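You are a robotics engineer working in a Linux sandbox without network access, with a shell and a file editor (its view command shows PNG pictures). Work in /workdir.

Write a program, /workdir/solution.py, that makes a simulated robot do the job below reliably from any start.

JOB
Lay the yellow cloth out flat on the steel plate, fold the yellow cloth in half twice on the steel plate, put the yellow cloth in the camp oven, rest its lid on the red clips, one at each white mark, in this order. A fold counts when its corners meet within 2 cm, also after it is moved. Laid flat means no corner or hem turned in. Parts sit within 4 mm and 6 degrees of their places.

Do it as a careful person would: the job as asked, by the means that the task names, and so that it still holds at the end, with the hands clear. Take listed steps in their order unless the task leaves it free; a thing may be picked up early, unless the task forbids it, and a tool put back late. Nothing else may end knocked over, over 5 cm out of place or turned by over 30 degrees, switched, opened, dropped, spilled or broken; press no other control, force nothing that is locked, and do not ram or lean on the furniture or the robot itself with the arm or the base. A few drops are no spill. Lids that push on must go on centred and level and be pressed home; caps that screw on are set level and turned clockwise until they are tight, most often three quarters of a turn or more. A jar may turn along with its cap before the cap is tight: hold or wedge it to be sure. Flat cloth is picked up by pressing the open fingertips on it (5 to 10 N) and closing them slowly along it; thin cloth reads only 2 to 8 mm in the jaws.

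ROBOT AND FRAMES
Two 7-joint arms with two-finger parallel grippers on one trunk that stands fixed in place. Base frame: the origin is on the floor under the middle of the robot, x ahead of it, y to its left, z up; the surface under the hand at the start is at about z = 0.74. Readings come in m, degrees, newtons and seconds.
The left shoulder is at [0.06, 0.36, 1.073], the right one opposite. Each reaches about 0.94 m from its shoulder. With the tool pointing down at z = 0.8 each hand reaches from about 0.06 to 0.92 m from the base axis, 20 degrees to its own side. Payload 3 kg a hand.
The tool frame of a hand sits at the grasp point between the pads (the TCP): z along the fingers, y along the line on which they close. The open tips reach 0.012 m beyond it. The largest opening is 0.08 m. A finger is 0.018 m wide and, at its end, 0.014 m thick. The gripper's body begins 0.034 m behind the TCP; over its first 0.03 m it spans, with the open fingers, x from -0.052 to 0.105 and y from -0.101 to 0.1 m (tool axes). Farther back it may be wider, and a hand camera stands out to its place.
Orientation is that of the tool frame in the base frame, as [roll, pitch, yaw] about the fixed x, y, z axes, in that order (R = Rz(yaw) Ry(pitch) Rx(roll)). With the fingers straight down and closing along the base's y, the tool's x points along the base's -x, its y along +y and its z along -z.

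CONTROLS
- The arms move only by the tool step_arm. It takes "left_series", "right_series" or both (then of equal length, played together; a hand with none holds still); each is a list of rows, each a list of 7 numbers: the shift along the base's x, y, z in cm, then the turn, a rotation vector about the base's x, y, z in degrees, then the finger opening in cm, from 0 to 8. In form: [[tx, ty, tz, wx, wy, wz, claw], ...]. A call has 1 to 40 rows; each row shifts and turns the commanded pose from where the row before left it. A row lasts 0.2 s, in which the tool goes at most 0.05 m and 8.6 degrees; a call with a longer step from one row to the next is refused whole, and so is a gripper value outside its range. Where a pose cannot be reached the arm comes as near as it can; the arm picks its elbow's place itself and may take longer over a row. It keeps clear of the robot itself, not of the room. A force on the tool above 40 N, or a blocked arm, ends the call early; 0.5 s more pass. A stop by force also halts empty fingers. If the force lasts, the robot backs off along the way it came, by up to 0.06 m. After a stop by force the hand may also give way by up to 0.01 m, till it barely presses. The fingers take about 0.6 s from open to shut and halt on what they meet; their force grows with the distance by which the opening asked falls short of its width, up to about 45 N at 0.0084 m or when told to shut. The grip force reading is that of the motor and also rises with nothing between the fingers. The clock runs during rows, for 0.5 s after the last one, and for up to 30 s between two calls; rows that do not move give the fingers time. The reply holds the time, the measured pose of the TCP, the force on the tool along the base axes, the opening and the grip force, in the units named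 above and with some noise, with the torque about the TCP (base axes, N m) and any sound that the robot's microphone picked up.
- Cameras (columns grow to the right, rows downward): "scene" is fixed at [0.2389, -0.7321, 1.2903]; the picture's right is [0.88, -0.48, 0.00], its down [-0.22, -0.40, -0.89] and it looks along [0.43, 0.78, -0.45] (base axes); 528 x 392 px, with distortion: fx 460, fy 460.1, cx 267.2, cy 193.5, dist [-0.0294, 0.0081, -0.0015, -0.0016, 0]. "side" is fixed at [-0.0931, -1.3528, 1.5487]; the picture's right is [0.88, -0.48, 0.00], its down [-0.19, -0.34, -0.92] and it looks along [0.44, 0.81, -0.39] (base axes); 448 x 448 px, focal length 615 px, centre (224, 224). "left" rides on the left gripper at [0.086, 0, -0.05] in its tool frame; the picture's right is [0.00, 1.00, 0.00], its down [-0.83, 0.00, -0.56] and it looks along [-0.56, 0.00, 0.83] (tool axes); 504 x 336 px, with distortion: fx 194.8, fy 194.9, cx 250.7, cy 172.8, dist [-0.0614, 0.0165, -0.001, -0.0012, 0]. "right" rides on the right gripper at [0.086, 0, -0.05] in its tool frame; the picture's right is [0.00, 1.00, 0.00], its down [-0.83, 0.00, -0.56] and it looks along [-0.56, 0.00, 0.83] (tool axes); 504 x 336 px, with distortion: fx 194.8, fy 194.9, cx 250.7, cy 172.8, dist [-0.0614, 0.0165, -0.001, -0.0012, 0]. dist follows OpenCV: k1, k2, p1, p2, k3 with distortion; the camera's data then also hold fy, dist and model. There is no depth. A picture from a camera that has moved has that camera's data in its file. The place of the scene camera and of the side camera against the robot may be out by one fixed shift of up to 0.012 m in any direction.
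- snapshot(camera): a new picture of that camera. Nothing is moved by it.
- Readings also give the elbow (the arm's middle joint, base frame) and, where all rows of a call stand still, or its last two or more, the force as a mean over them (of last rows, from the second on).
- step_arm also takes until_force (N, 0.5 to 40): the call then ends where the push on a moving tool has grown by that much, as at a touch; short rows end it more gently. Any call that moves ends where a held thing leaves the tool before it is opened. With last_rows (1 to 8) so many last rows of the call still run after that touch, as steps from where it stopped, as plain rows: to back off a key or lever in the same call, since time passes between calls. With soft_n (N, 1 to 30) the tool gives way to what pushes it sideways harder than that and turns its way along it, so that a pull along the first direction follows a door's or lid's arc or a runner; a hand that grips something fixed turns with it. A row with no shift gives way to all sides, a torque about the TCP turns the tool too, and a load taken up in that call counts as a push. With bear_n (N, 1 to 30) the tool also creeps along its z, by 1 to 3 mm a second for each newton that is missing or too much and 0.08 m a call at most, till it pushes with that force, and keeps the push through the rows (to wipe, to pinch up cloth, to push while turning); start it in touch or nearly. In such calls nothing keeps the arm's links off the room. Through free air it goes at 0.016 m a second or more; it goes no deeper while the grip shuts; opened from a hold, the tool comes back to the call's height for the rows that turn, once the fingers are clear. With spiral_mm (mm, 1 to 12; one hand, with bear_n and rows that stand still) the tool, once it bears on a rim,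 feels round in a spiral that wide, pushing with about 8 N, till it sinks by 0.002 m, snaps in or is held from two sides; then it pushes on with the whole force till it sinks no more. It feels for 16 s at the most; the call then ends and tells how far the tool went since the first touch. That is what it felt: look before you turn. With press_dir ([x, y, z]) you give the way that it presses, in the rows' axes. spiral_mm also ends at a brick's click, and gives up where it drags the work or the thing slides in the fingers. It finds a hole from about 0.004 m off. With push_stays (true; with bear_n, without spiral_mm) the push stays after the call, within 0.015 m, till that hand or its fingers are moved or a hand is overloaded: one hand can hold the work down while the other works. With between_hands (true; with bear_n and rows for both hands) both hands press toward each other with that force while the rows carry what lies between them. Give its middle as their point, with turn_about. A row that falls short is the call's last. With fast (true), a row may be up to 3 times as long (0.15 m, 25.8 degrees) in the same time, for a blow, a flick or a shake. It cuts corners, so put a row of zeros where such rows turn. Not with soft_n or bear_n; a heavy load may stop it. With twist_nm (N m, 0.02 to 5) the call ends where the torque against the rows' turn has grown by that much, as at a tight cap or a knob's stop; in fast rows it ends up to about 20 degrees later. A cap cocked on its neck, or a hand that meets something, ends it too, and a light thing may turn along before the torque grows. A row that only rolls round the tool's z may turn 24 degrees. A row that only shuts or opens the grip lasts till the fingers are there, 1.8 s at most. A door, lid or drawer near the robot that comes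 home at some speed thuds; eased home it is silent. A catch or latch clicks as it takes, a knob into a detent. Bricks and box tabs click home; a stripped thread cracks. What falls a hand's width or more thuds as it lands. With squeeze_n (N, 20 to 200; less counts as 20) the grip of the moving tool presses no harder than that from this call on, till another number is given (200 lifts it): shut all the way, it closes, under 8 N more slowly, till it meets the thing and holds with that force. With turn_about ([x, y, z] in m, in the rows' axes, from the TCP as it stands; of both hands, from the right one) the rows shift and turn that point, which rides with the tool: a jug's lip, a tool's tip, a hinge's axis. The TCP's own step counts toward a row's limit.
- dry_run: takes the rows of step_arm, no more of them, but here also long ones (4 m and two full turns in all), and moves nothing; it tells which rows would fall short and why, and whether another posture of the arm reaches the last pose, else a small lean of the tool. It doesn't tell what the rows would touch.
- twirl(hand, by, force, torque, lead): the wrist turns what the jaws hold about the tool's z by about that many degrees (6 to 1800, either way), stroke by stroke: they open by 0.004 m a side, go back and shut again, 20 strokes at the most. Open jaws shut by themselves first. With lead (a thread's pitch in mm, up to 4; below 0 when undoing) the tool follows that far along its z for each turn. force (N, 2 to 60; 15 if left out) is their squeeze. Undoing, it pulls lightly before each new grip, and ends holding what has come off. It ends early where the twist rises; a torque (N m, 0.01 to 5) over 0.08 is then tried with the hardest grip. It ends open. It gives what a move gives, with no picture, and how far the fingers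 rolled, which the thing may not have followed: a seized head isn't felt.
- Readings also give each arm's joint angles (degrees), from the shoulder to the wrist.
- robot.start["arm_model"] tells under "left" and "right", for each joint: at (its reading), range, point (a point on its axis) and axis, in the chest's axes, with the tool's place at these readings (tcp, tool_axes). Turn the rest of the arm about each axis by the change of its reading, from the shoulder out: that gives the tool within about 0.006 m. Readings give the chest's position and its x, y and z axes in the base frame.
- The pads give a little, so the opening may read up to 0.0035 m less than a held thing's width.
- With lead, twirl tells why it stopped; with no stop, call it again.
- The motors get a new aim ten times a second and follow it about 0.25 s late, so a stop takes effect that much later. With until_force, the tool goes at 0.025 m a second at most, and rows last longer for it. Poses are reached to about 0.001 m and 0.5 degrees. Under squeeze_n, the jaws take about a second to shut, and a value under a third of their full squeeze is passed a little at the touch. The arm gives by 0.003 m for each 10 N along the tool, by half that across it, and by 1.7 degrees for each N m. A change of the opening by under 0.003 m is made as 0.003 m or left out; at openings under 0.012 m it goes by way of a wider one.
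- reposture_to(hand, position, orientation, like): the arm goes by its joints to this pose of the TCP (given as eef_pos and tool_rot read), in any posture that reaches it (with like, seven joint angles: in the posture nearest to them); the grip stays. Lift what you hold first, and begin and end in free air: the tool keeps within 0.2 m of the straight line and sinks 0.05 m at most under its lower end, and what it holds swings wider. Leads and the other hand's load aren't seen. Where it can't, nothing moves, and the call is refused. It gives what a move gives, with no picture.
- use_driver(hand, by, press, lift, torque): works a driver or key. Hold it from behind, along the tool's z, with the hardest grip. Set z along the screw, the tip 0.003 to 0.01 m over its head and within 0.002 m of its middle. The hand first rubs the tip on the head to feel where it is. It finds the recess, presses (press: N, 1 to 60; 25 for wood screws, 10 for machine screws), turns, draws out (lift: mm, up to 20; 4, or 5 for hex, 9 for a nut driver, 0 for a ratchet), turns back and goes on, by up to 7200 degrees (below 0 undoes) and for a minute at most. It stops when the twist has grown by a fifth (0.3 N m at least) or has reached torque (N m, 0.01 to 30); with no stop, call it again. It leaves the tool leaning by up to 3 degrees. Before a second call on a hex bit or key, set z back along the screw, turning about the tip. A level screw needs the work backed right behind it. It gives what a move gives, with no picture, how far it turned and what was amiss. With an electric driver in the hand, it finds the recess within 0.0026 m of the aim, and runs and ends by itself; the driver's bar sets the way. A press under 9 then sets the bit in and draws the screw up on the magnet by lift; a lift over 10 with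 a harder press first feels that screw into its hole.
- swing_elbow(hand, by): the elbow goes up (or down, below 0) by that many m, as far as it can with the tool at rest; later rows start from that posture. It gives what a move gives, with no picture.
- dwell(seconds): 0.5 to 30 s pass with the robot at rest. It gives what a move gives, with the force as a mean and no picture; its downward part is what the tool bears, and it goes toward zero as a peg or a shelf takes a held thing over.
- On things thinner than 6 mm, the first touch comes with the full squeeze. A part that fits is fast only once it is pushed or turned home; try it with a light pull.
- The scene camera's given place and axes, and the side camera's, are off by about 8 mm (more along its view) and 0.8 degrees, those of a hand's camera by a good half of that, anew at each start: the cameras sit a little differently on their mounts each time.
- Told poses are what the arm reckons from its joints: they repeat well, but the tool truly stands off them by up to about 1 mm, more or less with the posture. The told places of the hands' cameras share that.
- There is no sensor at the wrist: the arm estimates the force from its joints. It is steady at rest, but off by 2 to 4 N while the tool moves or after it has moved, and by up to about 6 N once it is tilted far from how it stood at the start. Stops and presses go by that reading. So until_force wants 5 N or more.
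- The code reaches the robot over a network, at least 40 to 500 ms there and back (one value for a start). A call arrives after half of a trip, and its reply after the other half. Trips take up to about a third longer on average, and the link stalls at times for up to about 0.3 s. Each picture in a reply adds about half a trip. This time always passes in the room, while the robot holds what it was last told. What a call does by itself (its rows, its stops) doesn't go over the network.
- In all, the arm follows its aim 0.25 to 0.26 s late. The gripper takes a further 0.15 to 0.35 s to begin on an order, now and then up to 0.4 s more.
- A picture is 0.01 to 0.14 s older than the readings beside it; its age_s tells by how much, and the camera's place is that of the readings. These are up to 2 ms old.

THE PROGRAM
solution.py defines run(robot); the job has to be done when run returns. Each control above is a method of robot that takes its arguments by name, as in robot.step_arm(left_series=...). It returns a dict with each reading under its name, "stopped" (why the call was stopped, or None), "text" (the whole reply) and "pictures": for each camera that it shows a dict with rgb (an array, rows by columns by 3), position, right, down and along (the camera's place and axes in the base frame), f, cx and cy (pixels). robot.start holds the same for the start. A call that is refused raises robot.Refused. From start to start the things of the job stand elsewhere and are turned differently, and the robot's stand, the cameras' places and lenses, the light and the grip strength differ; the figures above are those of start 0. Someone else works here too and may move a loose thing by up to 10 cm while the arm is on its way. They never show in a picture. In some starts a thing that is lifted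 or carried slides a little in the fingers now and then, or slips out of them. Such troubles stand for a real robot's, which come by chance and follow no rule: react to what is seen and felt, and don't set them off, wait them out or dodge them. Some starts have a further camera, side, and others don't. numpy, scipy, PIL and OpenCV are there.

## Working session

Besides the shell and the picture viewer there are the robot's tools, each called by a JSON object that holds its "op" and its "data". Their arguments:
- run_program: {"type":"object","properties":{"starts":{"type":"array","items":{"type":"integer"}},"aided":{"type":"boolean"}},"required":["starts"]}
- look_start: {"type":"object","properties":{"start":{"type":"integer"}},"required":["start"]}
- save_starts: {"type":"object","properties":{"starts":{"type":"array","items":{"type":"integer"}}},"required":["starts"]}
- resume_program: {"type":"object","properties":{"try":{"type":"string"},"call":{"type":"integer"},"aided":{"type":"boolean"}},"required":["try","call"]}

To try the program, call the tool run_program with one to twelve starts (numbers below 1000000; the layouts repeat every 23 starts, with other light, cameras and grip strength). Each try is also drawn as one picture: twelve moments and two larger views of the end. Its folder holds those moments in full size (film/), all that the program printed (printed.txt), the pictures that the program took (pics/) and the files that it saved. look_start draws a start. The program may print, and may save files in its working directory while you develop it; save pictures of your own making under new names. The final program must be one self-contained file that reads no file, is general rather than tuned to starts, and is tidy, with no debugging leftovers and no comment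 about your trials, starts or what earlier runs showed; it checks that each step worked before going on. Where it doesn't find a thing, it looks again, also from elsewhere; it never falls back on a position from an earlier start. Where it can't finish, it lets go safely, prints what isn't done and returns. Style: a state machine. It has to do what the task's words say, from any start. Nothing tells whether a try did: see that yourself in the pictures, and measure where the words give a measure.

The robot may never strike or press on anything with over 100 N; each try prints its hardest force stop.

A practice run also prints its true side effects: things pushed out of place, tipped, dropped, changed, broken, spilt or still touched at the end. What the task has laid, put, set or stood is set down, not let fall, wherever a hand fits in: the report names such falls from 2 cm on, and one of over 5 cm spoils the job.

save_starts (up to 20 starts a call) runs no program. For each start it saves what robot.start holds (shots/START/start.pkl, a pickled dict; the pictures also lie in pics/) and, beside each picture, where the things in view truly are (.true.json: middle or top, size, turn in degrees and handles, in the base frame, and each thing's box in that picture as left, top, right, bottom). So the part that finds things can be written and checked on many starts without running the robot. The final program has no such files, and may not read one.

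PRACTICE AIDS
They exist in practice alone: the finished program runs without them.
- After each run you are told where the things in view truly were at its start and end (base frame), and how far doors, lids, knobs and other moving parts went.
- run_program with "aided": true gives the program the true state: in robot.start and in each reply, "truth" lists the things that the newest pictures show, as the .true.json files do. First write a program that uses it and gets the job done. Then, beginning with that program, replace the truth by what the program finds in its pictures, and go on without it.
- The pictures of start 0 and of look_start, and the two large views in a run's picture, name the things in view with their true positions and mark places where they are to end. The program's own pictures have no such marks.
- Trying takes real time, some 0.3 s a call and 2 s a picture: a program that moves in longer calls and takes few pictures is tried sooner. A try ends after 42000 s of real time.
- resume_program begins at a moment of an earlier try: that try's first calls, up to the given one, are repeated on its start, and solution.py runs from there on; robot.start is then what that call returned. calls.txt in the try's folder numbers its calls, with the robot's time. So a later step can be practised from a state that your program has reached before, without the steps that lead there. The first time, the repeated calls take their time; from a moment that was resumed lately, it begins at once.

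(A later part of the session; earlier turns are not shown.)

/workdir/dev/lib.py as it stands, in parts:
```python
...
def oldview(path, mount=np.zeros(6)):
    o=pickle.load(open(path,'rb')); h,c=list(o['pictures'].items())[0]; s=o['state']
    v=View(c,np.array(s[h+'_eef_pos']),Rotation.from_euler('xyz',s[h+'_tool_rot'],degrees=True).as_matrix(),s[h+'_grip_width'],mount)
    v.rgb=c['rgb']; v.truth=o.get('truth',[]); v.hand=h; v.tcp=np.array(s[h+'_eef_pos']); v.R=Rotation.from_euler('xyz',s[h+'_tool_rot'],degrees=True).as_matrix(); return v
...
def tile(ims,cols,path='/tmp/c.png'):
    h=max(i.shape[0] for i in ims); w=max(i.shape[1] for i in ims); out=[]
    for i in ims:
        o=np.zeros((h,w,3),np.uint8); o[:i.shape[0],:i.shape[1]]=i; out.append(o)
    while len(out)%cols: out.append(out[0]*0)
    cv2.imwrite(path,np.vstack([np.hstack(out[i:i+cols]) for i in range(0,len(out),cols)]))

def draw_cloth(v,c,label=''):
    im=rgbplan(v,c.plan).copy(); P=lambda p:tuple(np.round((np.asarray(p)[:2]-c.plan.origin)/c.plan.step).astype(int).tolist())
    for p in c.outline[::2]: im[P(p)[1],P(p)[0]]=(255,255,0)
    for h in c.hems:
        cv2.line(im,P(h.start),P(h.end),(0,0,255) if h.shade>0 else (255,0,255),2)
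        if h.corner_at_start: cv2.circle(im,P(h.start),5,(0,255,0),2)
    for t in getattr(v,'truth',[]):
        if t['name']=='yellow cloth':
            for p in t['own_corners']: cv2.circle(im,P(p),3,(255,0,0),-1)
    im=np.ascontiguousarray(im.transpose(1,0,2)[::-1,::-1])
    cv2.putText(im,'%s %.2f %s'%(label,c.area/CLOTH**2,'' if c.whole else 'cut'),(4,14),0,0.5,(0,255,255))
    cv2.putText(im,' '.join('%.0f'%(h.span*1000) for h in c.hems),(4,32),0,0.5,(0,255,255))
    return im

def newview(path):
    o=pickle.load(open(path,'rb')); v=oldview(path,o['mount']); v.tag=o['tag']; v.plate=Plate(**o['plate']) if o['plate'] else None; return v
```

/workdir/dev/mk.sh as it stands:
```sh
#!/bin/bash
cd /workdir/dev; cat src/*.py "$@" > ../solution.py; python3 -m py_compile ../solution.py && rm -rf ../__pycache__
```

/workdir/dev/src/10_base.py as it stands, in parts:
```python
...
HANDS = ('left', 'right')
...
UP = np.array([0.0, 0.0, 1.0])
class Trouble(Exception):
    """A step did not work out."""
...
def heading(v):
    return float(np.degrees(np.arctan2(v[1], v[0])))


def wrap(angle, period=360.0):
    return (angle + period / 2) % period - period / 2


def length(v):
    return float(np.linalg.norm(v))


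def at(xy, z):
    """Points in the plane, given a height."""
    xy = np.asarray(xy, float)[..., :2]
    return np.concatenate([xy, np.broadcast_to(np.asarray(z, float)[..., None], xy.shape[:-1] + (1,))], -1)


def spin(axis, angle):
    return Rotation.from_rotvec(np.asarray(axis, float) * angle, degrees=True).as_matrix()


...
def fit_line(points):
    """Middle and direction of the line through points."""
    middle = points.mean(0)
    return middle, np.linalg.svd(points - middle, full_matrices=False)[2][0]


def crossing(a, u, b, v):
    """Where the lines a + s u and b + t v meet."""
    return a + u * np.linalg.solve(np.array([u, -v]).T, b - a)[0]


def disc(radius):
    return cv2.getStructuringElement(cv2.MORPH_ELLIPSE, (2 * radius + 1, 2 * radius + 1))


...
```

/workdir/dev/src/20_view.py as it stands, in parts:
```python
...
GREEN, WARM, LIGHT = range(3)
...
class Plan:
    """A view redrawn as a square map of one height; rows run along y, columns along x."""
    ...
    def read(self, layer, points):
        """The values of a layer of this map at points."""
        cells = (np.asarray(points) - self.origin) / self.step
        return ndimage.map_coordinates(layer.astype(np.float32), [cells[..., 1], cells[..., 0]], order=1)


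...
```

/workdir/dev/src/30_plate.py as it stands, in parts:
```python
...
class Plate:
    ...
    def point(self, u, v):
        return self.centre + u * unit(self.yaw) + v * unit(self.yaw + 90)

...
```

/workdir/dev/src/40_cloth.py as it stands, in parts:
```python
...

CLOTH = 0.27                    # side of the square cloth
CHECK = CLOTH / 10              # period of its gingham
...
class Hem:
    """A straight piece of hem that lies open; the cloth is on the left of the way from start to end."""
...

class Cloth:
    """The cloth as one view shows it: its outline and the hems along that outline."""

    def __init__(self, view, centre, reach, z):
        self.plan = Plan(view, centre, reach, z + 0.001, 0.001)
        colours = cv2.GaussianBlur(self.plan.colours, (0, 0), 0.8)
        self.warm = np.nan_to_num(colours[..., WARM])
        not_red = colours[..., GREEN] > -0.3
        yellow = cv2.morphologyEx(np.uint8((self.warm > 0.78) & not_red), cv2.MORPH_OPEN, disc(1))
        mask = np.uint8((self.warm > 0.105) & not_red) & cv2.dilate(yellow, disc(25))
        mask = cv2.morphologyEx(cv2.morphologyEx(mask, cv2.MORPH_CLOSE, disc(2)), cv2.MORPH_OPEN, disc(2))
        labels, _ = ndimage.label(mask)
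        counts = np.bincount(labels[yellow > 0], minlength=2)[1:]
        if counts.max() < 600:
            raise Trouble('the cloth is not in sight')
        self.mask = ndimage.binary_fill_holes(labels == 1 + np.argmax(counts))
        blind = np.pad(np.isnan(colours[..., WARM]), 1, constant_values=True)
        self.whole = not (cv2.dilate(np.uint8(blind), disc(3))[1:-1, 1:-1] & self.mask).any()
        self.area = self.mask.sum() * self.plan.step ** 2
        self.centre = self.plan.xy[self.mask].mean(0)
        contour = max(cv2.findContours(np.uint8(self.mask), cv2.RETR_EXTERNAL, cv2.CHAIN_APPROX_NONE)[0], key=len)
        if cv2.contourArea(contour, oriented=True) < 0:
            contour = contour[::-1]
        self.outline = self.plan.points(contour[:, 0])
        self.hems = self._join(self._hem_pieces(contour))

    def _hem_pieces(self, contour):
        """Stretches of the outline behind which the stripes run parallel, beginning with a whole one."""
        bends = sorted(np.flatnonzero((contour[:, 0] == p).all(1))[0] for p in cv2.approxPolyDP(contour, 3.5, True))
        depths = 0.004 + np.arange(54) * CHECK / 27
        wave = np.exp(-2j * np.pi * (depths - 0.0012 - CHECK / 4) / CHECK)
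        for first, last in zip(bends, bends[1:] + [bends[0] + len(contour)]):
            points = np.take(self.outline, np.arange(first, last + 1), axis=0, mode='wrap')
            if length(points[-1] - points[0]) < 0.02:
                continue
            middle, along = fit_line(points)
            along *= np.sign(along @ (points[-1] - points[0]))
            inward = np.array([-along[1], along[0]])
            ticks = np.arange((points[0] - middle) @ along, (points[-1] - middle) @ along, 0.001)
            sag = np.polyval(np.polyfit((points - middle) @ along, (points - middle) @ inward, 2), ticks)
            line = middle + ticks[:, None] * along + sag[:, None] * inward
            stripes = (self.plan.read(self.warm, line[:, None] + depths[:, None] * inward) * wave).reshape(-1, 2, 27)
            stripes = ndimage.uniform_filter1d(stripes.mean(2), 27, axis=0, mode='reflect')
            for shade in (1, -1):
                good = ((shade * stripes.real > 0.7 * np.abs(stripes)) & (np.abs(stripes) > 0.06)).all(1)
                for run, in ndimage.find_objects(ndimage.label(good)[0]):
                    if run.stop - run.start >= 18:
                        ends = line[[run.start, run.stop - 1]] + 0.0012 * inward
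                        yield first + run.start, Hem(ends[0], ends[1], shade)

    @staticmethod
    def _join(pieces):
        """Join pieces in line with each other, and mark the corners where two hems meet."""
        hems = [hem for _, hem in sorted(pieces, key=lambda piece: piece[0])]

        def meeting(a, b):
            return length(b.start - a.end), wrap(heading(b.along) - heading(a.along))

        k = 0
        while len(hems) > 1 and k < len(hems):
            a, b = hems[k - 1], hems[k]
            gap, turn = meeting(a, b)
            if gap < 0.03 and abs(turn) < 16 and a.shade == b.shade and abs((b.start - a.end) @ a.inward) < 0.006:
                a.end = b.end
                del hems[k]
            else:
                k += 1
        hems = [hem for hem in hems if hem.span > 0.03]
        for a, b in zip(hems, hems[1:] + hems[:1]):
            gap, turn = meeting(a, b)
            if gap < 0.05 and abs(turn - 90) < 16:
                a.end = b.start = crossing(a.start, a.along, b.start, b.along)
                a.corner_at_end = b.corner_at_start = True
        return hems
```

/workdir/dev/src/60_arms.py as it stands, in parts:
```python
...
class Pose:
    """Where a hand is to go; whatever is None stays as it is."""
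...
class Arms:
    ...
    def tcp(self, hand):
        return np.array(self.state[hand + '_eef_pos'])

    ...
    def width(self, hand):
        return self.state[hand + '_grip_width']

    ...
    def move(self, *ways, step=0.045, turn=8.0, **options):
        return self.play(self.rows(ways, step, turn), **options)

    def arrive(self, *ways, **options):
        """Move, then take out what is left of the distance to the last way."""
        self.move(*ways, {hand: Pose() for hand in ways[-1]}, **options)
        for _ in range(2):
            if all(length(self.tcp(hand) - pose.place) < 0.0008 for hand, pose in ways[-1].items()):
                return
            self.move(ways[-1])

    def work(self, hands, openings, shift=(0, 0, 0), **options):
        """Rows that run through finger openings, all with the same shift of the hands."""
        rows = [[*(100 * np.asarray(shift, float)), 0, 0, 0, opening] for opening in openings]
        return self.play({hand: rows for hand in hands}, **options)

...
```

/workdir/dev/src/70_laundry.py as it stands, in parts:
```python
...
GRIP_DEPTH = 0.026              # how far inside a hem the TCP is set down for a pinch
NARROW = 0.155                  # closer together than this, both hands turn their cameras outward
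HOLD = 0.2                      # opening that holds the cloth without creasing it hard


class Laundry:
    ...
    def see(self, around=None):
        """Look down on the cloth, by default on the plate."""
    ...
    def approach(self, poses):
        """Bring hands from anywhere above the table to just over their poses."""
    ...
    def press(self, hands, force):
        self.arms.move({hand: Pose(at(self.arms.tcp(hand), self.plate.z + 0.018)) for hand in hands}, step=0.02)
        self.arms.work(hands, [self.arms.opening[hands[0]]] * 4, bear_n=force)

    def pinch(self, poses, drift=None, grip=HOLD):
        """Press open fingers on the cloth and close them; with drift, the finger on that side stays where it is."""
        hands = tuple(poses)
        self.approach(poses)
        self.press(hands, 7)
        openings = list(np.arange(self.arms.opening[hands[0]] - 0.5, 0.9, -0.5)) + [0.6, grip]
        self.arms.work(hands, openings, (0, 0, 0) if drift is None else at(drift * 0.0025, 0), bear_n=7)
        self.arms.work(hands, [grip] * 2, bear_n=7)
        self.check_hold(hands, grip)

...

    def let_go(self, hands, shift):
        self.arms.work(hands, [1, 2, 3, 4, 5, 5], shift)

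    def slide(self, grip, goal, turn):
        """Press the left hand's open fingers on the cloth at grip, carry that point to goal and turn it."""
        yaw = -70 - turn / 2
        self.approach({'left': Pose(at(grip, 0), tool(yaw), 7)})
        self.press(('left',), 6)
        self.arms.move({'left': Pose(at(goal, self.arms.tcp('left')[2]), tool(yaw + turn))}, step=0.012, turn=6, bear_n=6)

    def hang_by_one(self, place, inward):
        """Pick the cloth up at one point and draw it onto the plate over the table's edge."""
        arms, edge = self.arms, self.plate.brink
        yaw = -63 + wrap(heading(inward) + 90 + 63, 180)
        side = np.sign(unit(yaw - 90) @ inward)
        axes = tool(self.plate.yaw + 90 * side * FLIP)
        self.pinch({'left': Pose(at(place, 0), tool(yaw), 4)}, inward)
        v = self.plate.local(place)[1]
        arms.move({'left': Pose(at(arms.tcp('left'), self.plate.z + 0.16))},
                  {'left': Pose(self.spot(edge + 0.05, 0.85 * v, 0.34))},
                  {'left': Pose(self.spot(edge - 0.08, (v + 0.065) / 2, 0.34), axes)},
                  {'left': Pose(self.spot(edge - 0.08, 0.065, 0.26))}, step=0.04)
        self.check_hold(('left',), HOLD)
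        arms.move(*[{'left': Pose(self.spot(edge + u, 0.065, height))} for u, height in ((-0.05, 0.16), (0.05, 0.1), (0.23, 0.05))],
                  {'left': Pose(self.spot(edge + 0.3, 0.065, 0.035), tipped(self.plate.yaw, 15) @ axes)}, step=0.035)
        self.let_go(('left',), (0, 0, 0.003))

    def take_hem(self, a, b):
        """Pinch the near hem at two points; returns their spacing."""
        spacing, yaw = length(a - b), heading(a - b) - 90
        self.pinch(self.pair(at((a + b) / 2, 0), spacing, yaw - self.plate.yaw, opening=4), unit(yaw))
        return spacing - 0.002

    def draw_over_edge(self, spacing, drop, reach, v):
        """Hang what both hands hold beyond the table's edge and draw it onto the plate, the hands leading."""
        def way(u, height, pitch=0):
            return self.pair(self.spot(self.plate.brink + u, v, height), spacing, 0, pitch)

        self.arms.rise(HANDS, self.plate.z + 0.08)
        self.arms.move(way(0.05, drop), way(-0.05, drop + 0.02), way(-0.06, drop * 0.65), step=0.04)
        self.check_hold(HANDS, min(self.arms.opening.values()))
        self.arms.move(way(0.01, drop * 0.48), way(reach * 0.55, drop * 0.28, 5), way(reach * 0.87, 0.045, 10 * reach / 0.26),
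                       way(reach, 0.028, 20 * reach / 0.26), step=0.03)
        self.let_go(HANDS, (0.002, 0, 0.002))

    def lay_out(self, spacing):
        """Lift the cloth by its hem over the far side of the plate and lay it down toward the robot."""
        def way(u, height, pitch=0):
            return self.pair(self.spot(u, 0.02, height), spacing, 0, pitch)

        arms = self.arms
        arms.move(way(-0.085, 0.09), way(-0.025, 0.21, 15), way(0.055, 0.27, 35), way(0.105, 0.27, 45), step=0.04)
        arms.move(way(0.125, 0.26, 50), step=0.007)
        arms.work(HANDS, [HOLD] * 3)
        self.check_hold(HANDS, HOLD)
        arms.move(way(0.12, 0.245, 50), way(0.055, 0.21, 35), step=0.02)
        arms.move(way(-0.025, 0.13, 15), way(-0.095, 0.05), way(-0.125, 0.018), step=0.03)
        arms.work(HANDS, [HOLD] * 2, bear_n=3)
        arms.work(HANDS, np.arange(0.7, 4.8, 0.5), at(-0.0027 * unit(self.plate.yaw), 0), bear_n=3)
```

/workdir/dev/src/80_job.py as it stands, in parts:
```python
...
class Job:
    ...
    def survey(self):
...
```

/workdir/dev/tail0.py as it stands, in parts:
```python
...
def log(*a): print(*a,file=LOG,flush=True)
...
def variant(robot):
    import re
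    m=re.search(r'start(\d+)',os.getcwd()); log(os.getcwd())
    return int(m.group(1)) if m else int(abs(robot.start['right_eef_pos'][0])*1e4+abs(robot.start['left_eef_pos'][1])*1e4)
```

View /tmp/c.png

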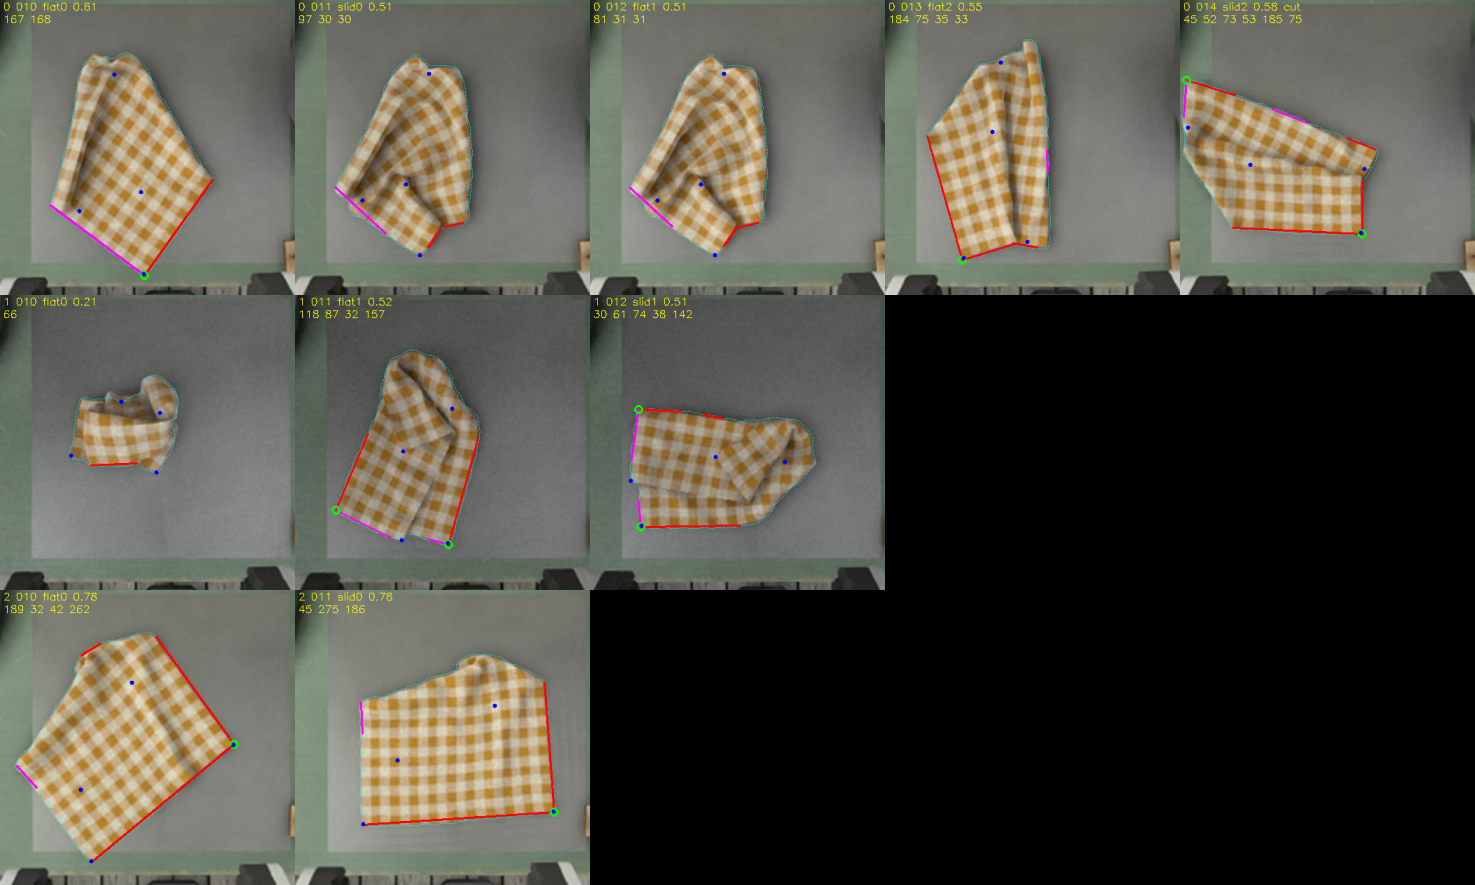

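```bash
cd /workdir/dev; python3 -c "
exec(open('lib.py').read())
ims=[]
for s in (0,1,2):
    v=newview('/workdir/runs/024_start%d/v009.pkl'%s); c=Cloth(v,(0.68,0.53),0.13,v.plate.z); ims.append(cv2.resize(draw_cloth(v,c,v.tag),None,fx=2.4,fy=2.4,interpolation=cv2.INTER_CUBIC))
    print([(h.start.round(3),h.end.round(3),round(heading(h.inward))) for h in c.hems])
tile(ims,3)
"; grep -n "look" ../runs/024_start2/log.txt | tail -3;  sed -n '/look 9/,/look 10/p' ../runs/024_start2/log.txt
```

```text
[(array([0.634, 0.608]), array([0.602, 0.611]), -95), (array([0.602, 0.611]), array([0.591, 0.572]), -16), (array([0.579, 0.522]), array([0.595, 0.488]), 25)]
[(array([0.598, 0.599]), array([0.589, 0.569]), -16)]
[(array([0.632, 0.609]), array([0.602, 0.612]), -95), (array([0.58 , 0.524]), array([0.596, 0.492]), 27)]
26:look 9 heap left 46.7 (671 546 741)(682 451 746)(697 456 763)(602 611 741) 0.29 0.793
43:look 10 flat0 left 85.4 (733 -16 746)(567 187 741)(669 202 741)(822 129 742) 0.71 0.766
53:look 11 slid0 left 104.5 (638 -52 747)(620 220 741)(711 171 741)(789 32 741) 0.72 0.764
look 9 heap left 46.7 (671 546 741)(682 451 746)(697 456 763)(602 611 741) 0.29 0.793
mode 2
  51.0 l(620 566 960) y-102 w39.4 F(-1 0 -2)  
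  52.0 l(619 566 891) y-102 w39.4 F(1 -0 -0)  
  53.4 l(618 567 784) y-102 w39.4 F(-0 1 -1)  
  54.3 l(620 566 785) y-102 w39.4 F(-1 1 -1)  
  55.1 l(618 567 785) y-102 w39.4 F(-1 1 -1)  
  56.2 l(619 568 758) y-102 w39.4 F(1 -0 -1)  
  57.6 l(620 567 754) y-102 w39.4 F(-2 0 7) {'bear_n': 7} 
  59.9 l(638 564 754) y-102 w2.8 F(-2 1 8) {'bear_n': 7} 
  60.9 l(638 564 754) y-102 w2.8 F(-2 2 8) {'bear_n': 7} 
  69.5 l(472 151 995) y90 w2.5 F(1 0 -2)  
  73.4 l(851 151 776) y90 w2.5 F(1 0 -1)  
  75.2 l(852 152 793) y90 w50.5 F(-0 1 -1)  
  76.3 l(851 152 860) y90 w50.5 F(0 1 0)  
  77.3 l(851 152 940) y90 w50.5 F(0 2 -1) r(564 -153 989) y0 w80.0 F(-1 -1 1)  
  85.4 l(642 105 1002) y-179 w80.0 F(-1 1 -2)  
look 10 flat0 left 85.4 (733 -16 746)(567 187 741)(669 202 741)(822 129 742) 0.71 0.766
```

View /tmp/c.png

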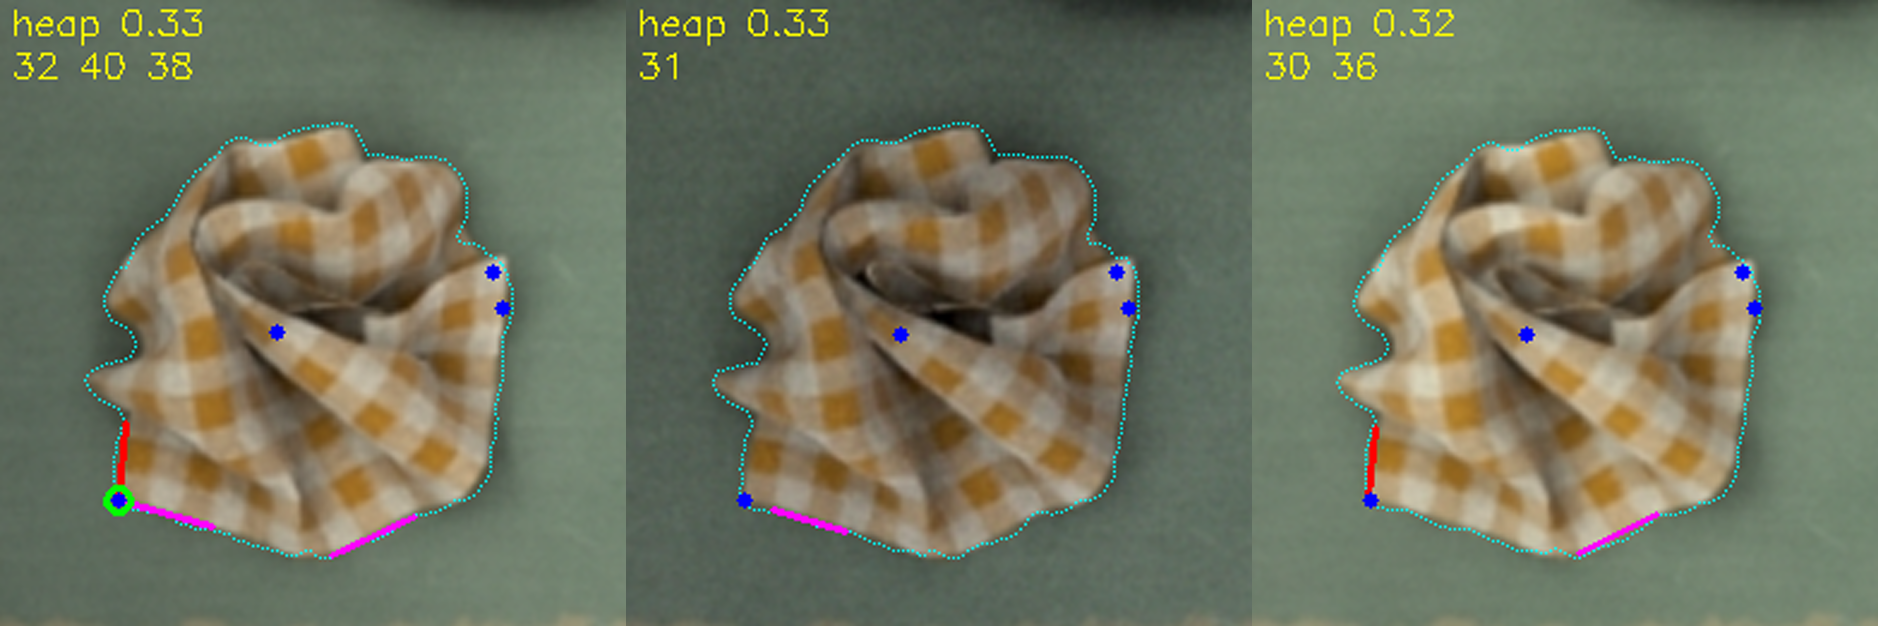

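```bash
cd /workdir/dev; python3 - <<'EOF'
import re
s=open('src/40_cloth.py').read()
s=s.replace("""            for shade in (1, -1):
""","""            if 'DBG' in globals() and len(ticks)>60: print(len(ticks), round(heading(inward)), np.round(np.angle(stripes[::25].T**2)/2*27/6.283,1).tolist(), np.abs(stripes).mean(0).round(2), np.sign(stripes.real.mean()))
            for shade in (1, -1):
""")
open('/tmp/cl.py','w').write(s)
exec(open('lib.py').read()); exec(s); DBG=1
for f in ['024_start0/v010','024_start2/v010','024_start2/v011','024_start1/v012']:
    print(f); v=newview('/workdir/runs/%s.pkl'%f); Cloth(v,(0.75,0.1),0.25,v.plate.z)
EOF
```

```text
024_start0/v010
80 122 [[-5.2, -2.5, 3.3, -1.8], [1.4, -1.7, 3.0, 6.6]] [0.12 0.13] -1.0
102 119 [[5.2, -2.2, 2.4, -6.6, -1.4], [5.6, -2.2, 1.0, 3.3, -0.6]] [0.12 0.12] -1.0
151 -104 [[1.4, 4.7, 6.6, -5.2, -3.1, -3.6, -4.5], [-5.3, 4.0, -0.1, -4.8, 3.9, -1.8, 6.1]] [0.1  0.13] -1.0
85 -38 [[-0.1, -0.0, 0.2, -0.6], [-0.5, -0.2, -0.4, -1.1]] [0.16 0.17] -1.0
76 53 [[-1.0, -1.3, -1.2, -1.2], [-1.7, -1.8, -1.9, -2.1]] [0.14 0.16] 1.0
84 57 [[-1.6, -0.9, -1.6, -1.0], [-2.4, -1.5, -1.7, -2.3]] [0.15 0.17] 1.0
024_start2/v010
191 126 [[-1.3, -2.0, -1.9, -2.0, -2.0, -1.3, -1.7, -2.3], [-1.7, -2.5, -2.3, -2.3, -1.7, -0.1, 1.0, 0.6]] [0.15 0.14] 1.0
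62 -166 [[-5.5, 4.3, -4.2], [-3.5, -0.3, -1.1]] [0.12 0.11] -1.0
73 -124 [[-4.7, -0.4, -6.0], [-5.6, -3.6, 3.0]] [0.14 0.14] 1.0
72 38 [[-0.8, -1.0, -0.9], [-1.4, -1.6, -1.5]] [0.14 0.15] 1.0
195 41 [[-1.8, -1.2, -1.0, -1.5, -1.7, -2.2, -1.9, -0.8], [-2.3, -1.5, -1.4, -1.7, -2.5, -2.6, -2.2, -1.2]] [0.15 0.16] 1.0
024_start2/v011
75 -158 [[0.2, -4.6, 0.7], [-1.0, 3.3, -2.4]] [0.14 0.14] -1.0
77 0 [[-0.2, -0.6, -0.7, -0.8], [-1.1, -1.3, -1.5, -1.6]] [0.14 0.16] 1.0
199 5 [[-1.0, -1.0, -0.7, -1.2, -1.0, -1.0, -1.3, -1.4], [-1.7, -1.3, -1.1, -1.3, -1.5, -1.4, -1.8, -1.4]] [0.15 0.16] 1.0
182 94 [[-1.4, -2.0, -1.8, -1.8, -1.6, -0.9, -1.0, -0.8], [-2.3, -2.8, -2.5, -2.2, -1.7, -0.1, 2.7, 2.7]] [0.15 0.15] 1.0
024_start1/v012
79 -177 [[-5.8, 3.3, -4.7, -5.5], [-2.7, -1.6, -2.1, 1.1]] [0.07 0.1 ] 1.0
90 171 [[-2.9, -3.2, -3.3, -2.9], [4.8, -3.1, -3.4, -3.3]] [0.16 0.16] 1.0
90 0 [[-0.9, -1.2, -0.3, -0.2], [-1.8, -1.8, -1.4, -1.6]] [0.15 0.17] 1.0
66 6 [[-0.1, -0.9, -0.2], [-1.6, 1.8, 6.3]] [0.15 0.14] 1.0
100 46 [[4.5, 5.3, 5.9, -5.2], [-0.5, 1.3, 2.9, -0.5]] [0.09 0.11] -1.0
```

```bash
cd /workdir/dev; python3 - <<'EOF'
exec(open('lib.py').read())
ims=[]
for f in ['024_start0/v010','024_start2/v011','024_start1/v012']:
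    v=newview('/workdir/runs/%s.pkl'%f); c=Cloth(v,(0.73,0.1),0.17,v.plate.z)
    col=np.nan_to_num(c.plan.colours); T=lambda a:np.ascontiguousarray(a.transpose(1,0,2)[::-1,::-1])
    R=lambda a:cv2.resize(a,None,fx=1.4,fy=1.4)
    ims+=[R(draw_cloth(v,c,f)),R(T(cv2.applyColorMap(np.uint8(np.clip((col[...,WARM]+0.1)/0.5,0,1)*255),cv2.COLORMAP_JET))),R(T(cv2.applyColorMap(np.uint8(np.clip((col[...,LIGHT]+0.5),0,1)*255),cv2.COLORMAP_JET)))]
tile(ims,3)
EOF
```

```text
(no output)
```

View /tmp/c.png

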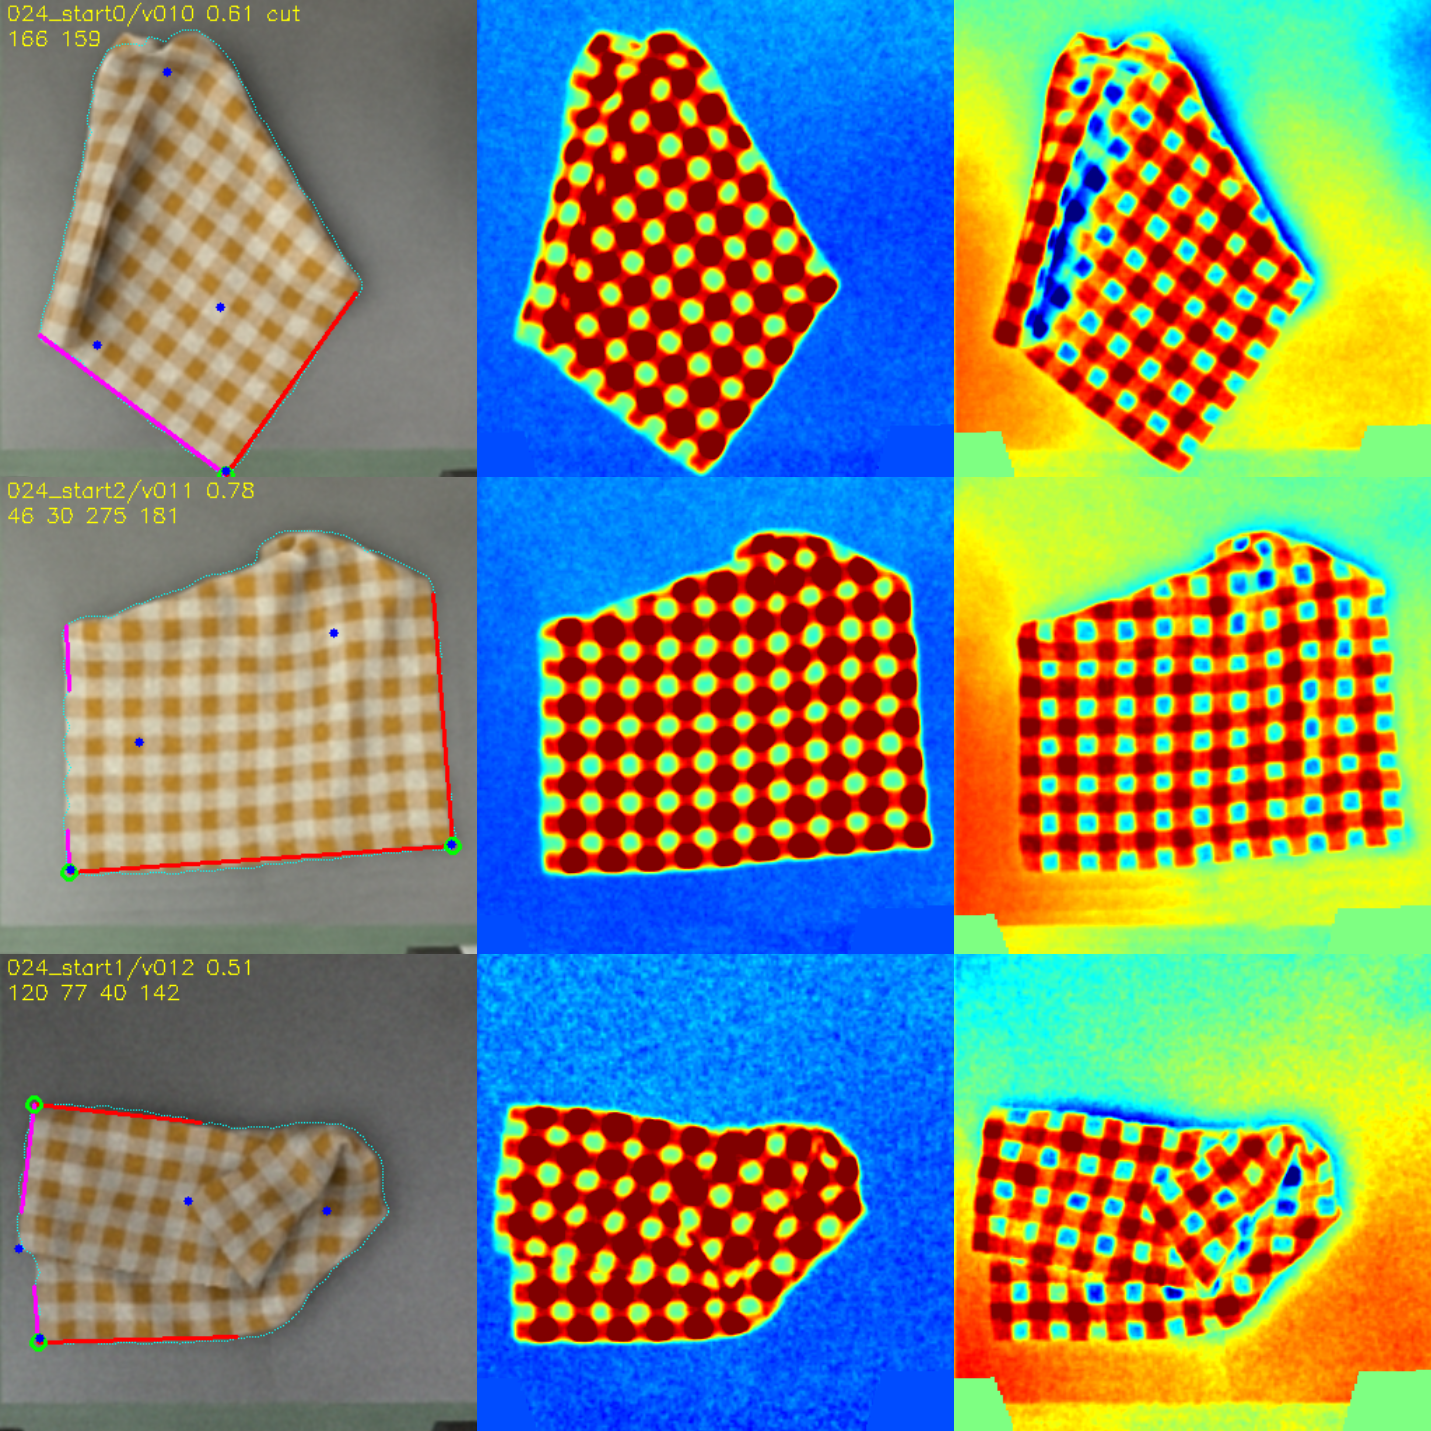

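```bash
cd /workdir/dev; python3 - <<'EOF'
s=open('src/40_cloth.py').read()
a=s.index('class Cloth:')
s=s[:a]+'''class Cloth:
    """The cloth as one view shows it: its outline and the hems along that outline."""

    def __init__(self, view, centre, reach, z):
        self.plan = Plan(view, centre, reach, z + 0.001, 0.001)
        colours = cv2.GaussianBlur(self.plan.colours, (0, 0), 0.8)
        self.warm = np.nan_to_num(colours[..., WARM])
        not_red = colours[..., GREEN] > -0.3
        yellow = cv2.morphologyEx(np.uint8((self.warm > 0.78) & not_red), cv2.MORPH_OPEN, disc(1))
        mask = np.uint8((self.warm > 0.1) & not_red) & cv2.dilate(yellow, disc(25))
        mask = cv2.morphologyEx(cv2.morphologyEx(mask, cv2.MORPH_OPEN, disc(2)), cv2.MORPH_CLOSE, disc(10))
        labels, _ = ndimage.label(mask)
        counts = np.bincount(labels[yellow > 0], minlength=2)[1:]
        if counts.max() < 600:
            raise Trouble('the cloth is not in sight')
        self.mask = ndimage.binary_fill_holes(labels == 1 + np.argmax(counts))
        blind = np.pad(np.isnan(colours[..., WARM]), 1, constant_values=True)
        self.whole = not (cv2.dilate(np.uint8(blind), disc(3))[1:-1, 1:-1] & self.mask).any()
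        self.area = self.mask.sum() * self.plan.step ** 2
        self.centre = self.plan.xy[self.mask].mean(0)
        contour = max(cv2.findContours(np.uint8(self.mask), cv2.RETR_EXTERNAL, cv2.CHAIN_APPROX_NONE)[0], key=len)
        self.outline = self.plan.points(contour[::1 if cv2.contourArea(contour, oriented=True) > 0 else -1, 0])

    def _straight_stretches(self):
        """Evenly spaced points along each nearly straight stretch of the outline, and the way inward from it."""
        smooth = np.float32(1000 * ndimage.gaussian_filter1d(self.outline, 2.5, axis=0, mode='wrap'))
        bends = sorted(np.argmin(np.abs(smooth - p).sum(1)) for p in cv2.approxPolyDP(smooth, 3.5, True))
        for first, last in zip(bends, bends[1:] + [bends[0] + len(smooth)]):
            points = np.take(self.outline, np.arange(first, last + 1), axis=0, mode='wrap')
            if length(points[-1] - points[0]) > 0.02:
                middle, along = fit_line(points)
                along *= np.sign(along @ (points[-1] - points[0]))
                inward = np.array([-along[1], along[0]])
                ticks = np.arange((points[0] - middle) @ along, (points[-1] - middle) @ along, 0.001)
                bow = np.polyfit((points - middle) @ along, (points - middle) @ inward, 2 if len(ticks) > 80 else 1)
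                yield middle + ticks[:, None] * along + np.polyval(bow, ticks)[:, None] * inward, inward

    def hems(self, checks=2):
        """Hems, in order round the outline: behind them so many checks run parallel, beginning with a whole stripe."""
        depths = 0.004 + np.arange(27 * checks) * CHECK / 27
        pieces = []
        for line, inward in self._straight_stretches():
            warm = self.plan.read(self.warm, line[:, None] + depths[:, None] * inward)
            waves = (warm * np.exp(-2j * np.pi * (depths / CHECK - 0.25))).reshape(-1, checks, 27).mean(2)
            waves = ndimage.uniform_filter1d(waves, 27, axis=0, mode='reflect')
            runs = []
            for shade, blur in ((1, 0.0026), (-1, 0.0013)):
                depth = blur - np.angle(shade * waves * np.exp(2j * np.pi * blur / CHECK)) * CHECK / (2 * np.pi)
                good = ((np.abs(depth - blur) < 0.0033) & (np.abs(waves) > 0.06)).all(1)
                for run, in ndimage.find_objects(ndimage.label(good)[0]):
                    if run.stop - run.start >= 18:
                        ends = line[[run.start, run.stop - 1]] + depth[run, 0].mean() * inward
                        runs.append((run.start, Hem(ends[0], ends[1], shade)))
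            pieces += [hem for _, hem in sorted(runs, key=lambda run: run[0])]
        return join_hems(pieces)


def join_hems(hems):
    """Join pieces that are in line with each other, and mark the corners where two hems meet."""
    def meeting(a, b):
        return length(b.start - a.end), wrap(heading(b.along) - heading(a.along))

    k = 0
    while len(hems) > 1 and k < len(hems):
        a, b = hems[k - 1], hems[k]
        gap, turn = meeting(a, b)
        if gap < 0.035 and abs(turn) < 16 and a.shade == b.shade and abs((b.start - a.end) @ a.inward) < 0.007:
            a.end = b.end
            del hems[k]
        else:
            k += 1
    for a, b in zip(hems, hems[1:] + hems[:1]):
        gap, turn = meeting(a, b)
        if gap < 0.045 and abs(turn - 90) < 18:
            a.end = b.start = crossing(a.start, a.along, b.start, b.along)
            a.corner_at_end = b.corner_at_start = True
    return [hem for hem in hems if hem.span > 0.025]


'''
s=s.replace("CLOTH = 0.27  ","CLOTH = 0.273 ")
open('src/40_cloth.py','w').write(s)
l=open('lib.py').read()
l=l.replace("    for h in c.hems:\n","    H=c.hems(1 if 'heap' in label else 2)\n    for h in H:\n").replace("for h in c.hems),(4,32)","for h in H),(4,32)")
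open('lib.py','w').write(l)
EOF
python3 -c "
exec(open('lib.py').read())
ims=[]
for f in ['024_start0/v009','024_start1/v009','024_start2/v009']:
    v=newview('/workdir/runs/%s.pkl'%f); c=Cloth(v,(0.68,0.53),0.13,v.plate.z); ims.append(draw_cloth(v,c,v.tag))
for s in (0,1,2,3,5,6,7,8,9,10,11,12):
    v=oldview('/workdir/runs/023_start%d/H.pkl'%s); c=Cloth(v,(0.68,0.53),0.13,0.74); ims.append(draw_cloth(v,c,'heap'))
for f in ['024_start0/v010','024_start0/v013','024_start0/v014','024_start2/v010','024_start2/v011','024_start1/v012']:
    v=newview('/workdir/runs/%s.pkl'%f); c=Cloth(v,(0.73,0.11),0.19,v.plate.z); ims.append(cv2.resize(draw_cloth(v,c,v.tag),(261,261),interpolation=cv2.INTER_AREA))
tile(ims,7)
"
```

```text
(no output)
```

View /tmp/c.png

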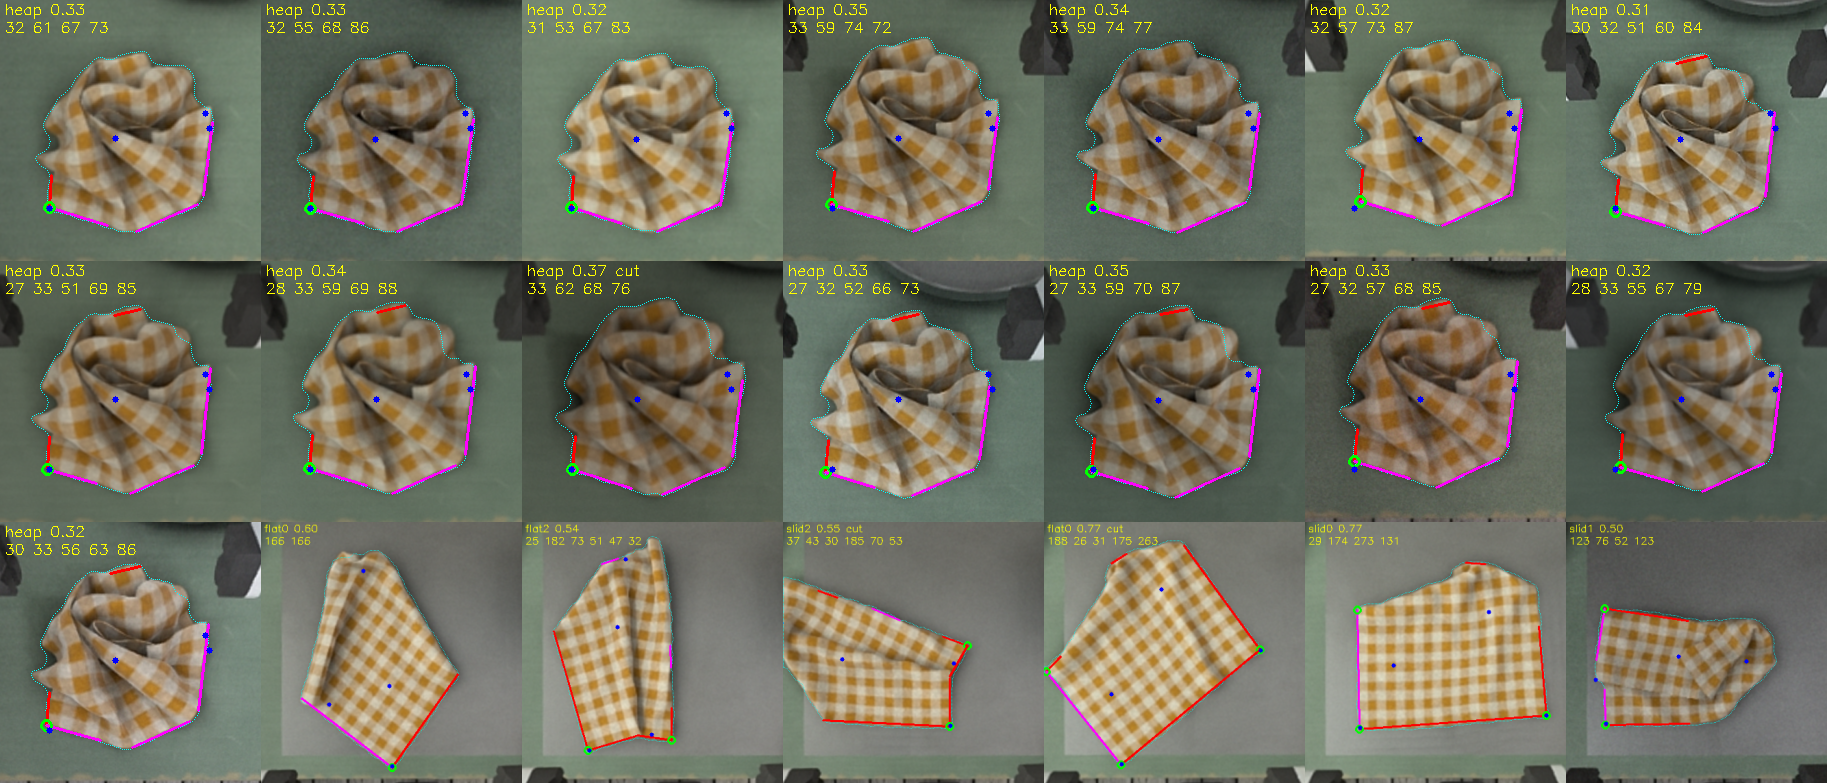

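```bash
cd /workdir/dev; python3 - <<'EOF'
s=open('src/60_arms.py').read()
a=s.index('    def arrive('); b=s.index('    def work(')
s=s[:a]+'''    def arrive(self, *ways, within=0.002, **options):
        """Move, then take out what is left of the distance to the last way."""
        self.move(*ways, {hand: Pose() for hand in ways[-1]}, **options)
        for _ in range(3):
            gaps = {hand: pose.place - self.tcp(hand) for hand, pose in ways[-1].items()}
            if all(length(gap) < within for gap in gaps.values()):
                return
            self.move({hand: Pose(self.tcp(hand) + gap * (1 if length(gap) > 0.003 else 0.6), ways[-1][hand].axes)
                       for hand, gap in gaps.items()})

'''+s[b:]
open('src/60_arms.py','w').write(s)
s=open('src/70_laundry.py').read()
s=s.replace("HOLD = 0.2                      # opening that holds the cloth without creasing it hard\n","")
a=s.index('    def pinch('); b=s.index('    def let_go(')
s=s[:a]+'''    def pinch(self, poses, drift=None):
        """Press open fingers on the cloth and close them; with drift, the finger on that side stays where it is."""
        hands = tuple(poses)
        self.approach(poses)
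        self.press(hands, 7)
        openings = np.arange(self.arms.opening[hands[0]] - 0.5, -0.1, -0.5)
        self.arms.work(hands, openings, (0, 0, 0) if drift is None else at(drift * 0.0025, 0), bear_n=7)
        self.arms.work(hands, [0] * 2, bear_n=7)
        self.check_hold(hands)

    def check_hold(self, hands):
        if any(self.arms.width(hand) < 0.0008 for hand in hands):
            raise Trouble('the cloth is not in the fingers')

'''+s[b:]
s=s.replace("(('left',), HOLD)","(('left',))").replace("(HANDS, HOLD)","(HANDS)").replace("(HANDS, min(self.arms.opening.values()))","(HANDS)").replace("[HOLD]","[0]")
open('src/70_laundry.py','w').write(s)
EOF
cat > exp13.py <<'EOF'
def margins(h):
    m0,m1=[0.04 if q else 0.012 for q in (h.corner_at_start,h.corner_at_end)]
    if h.span-m0-m1<0.08: m0,m1=[max(0.012,h.span-0.092) if q else 0.012 for q in (h.corner_at_start,h.corner_at_end)]
    return m0,m1
def one(L,hems,d):
    h=max(hems,key=lambda h:h.span+0.2*(h.corner_at_start or h.corner_at_end))
    p=h.start+d*h.along if h.corner_at_start else h.end-d*h.along if h.corner_at_end else (h.start+h.end)/2
    L.hang_by_one(p+GRIP_DEPTH*h.inward,h.inward)
def flatten(job,out,rounds=5):
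    L=job.laundry; pl=job.plate
    for n in range(rounds):
        try:
            TAG[0]='flat%d'%n; c=L.see()
            hems=sorted(c.hems(),key=lambda h:-h.span-0.02*(h.corner_at_start+h.corner_at_end)); out.append('%.2f/%.0f'%(c.area/CLOTH**2,1000*hems[0].span if hems else 0))
            if c.area>0.98*CLOTH**2 and sum(h.corner_at_start for h in hems)==4: return c
            if n==rounds-1: break
            if not hems or hems[0].span<0.12:
                one(L,c.hems(1),0.04); continue
            h=hems[0]; m0,m1=margins(h)
            mid=h.start+h.along*(m0+h.span-m1)/2; sp=h.span-m0-m1
            turn=wrap(pl.yaw-heading(h.inward)); goal=pl.point(-0.14,0.02 if sp>NARROW else 0.07)
            if abs(turn)>15 or length(mid-goal)>0.04:
                grip=(c.centre+mid+0.06*h.inward)/2
                L.slide(grip,goal+spin(UP,turn)[:2,:2]@(grip-mid),turn)
                TAG[0]='slid%d'%n; c=L.see()
                hems=[a for a in c.hems() if a.inward[0]>0.8 and a.span>0.115]
                if not hems: out.append('lost'); continue
                h=hems[0]; m0,m1=margins(h)
            a=h.start+m0*h.along+GRIP_DEPTH*h.inward; b=h.end-m1*h.along+GRIP_DEPTH*h.inward
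            if length(a-b)<0.082: m=(a+b)/2; a=m-0.041*h.along; b=m+0.041*h.along
            sp=L.take_hem(a,b)
            if h.span>0.25: L.lay_out(sp); out.append('lay')
            else: L.draw_over_edge(sp,0.27,0.26,0.06)
        except Trouble:
            log(traceback.format_exc()); out.append('TR'); job.arms.work(HANDS,[2,4,5,5])
def run(robot):
    global FLIP
    k=variant(robot); job=Job(robot); arms=job.arms
    where=job.survey(); L=job.laundry; pl=job.plate
    TAG[0]='heap'; c=L.see(where)
    mode=k%4; log('mode',mode); out=[]
    try:
        FLIP=1 if mode==1 else -1
        if mode<3: one(L,c.hems(1),0.04 if mode<2 else 0.055)
        else:
            h=min(c.hems(1),key=lambda h:abs(heading(h.inward)-25)); L.hang_by_one((h.start+h.end)/2+GRIP_DEPTH*h.inward,h.inward)
        flatten(job,out,4)
    except Exception: log(traceback.format_exc()); out.append('ERR')
    print(mode,*out)
EOF
./mk.sh tail0.py exp13.py
```

```text
(no output)
```

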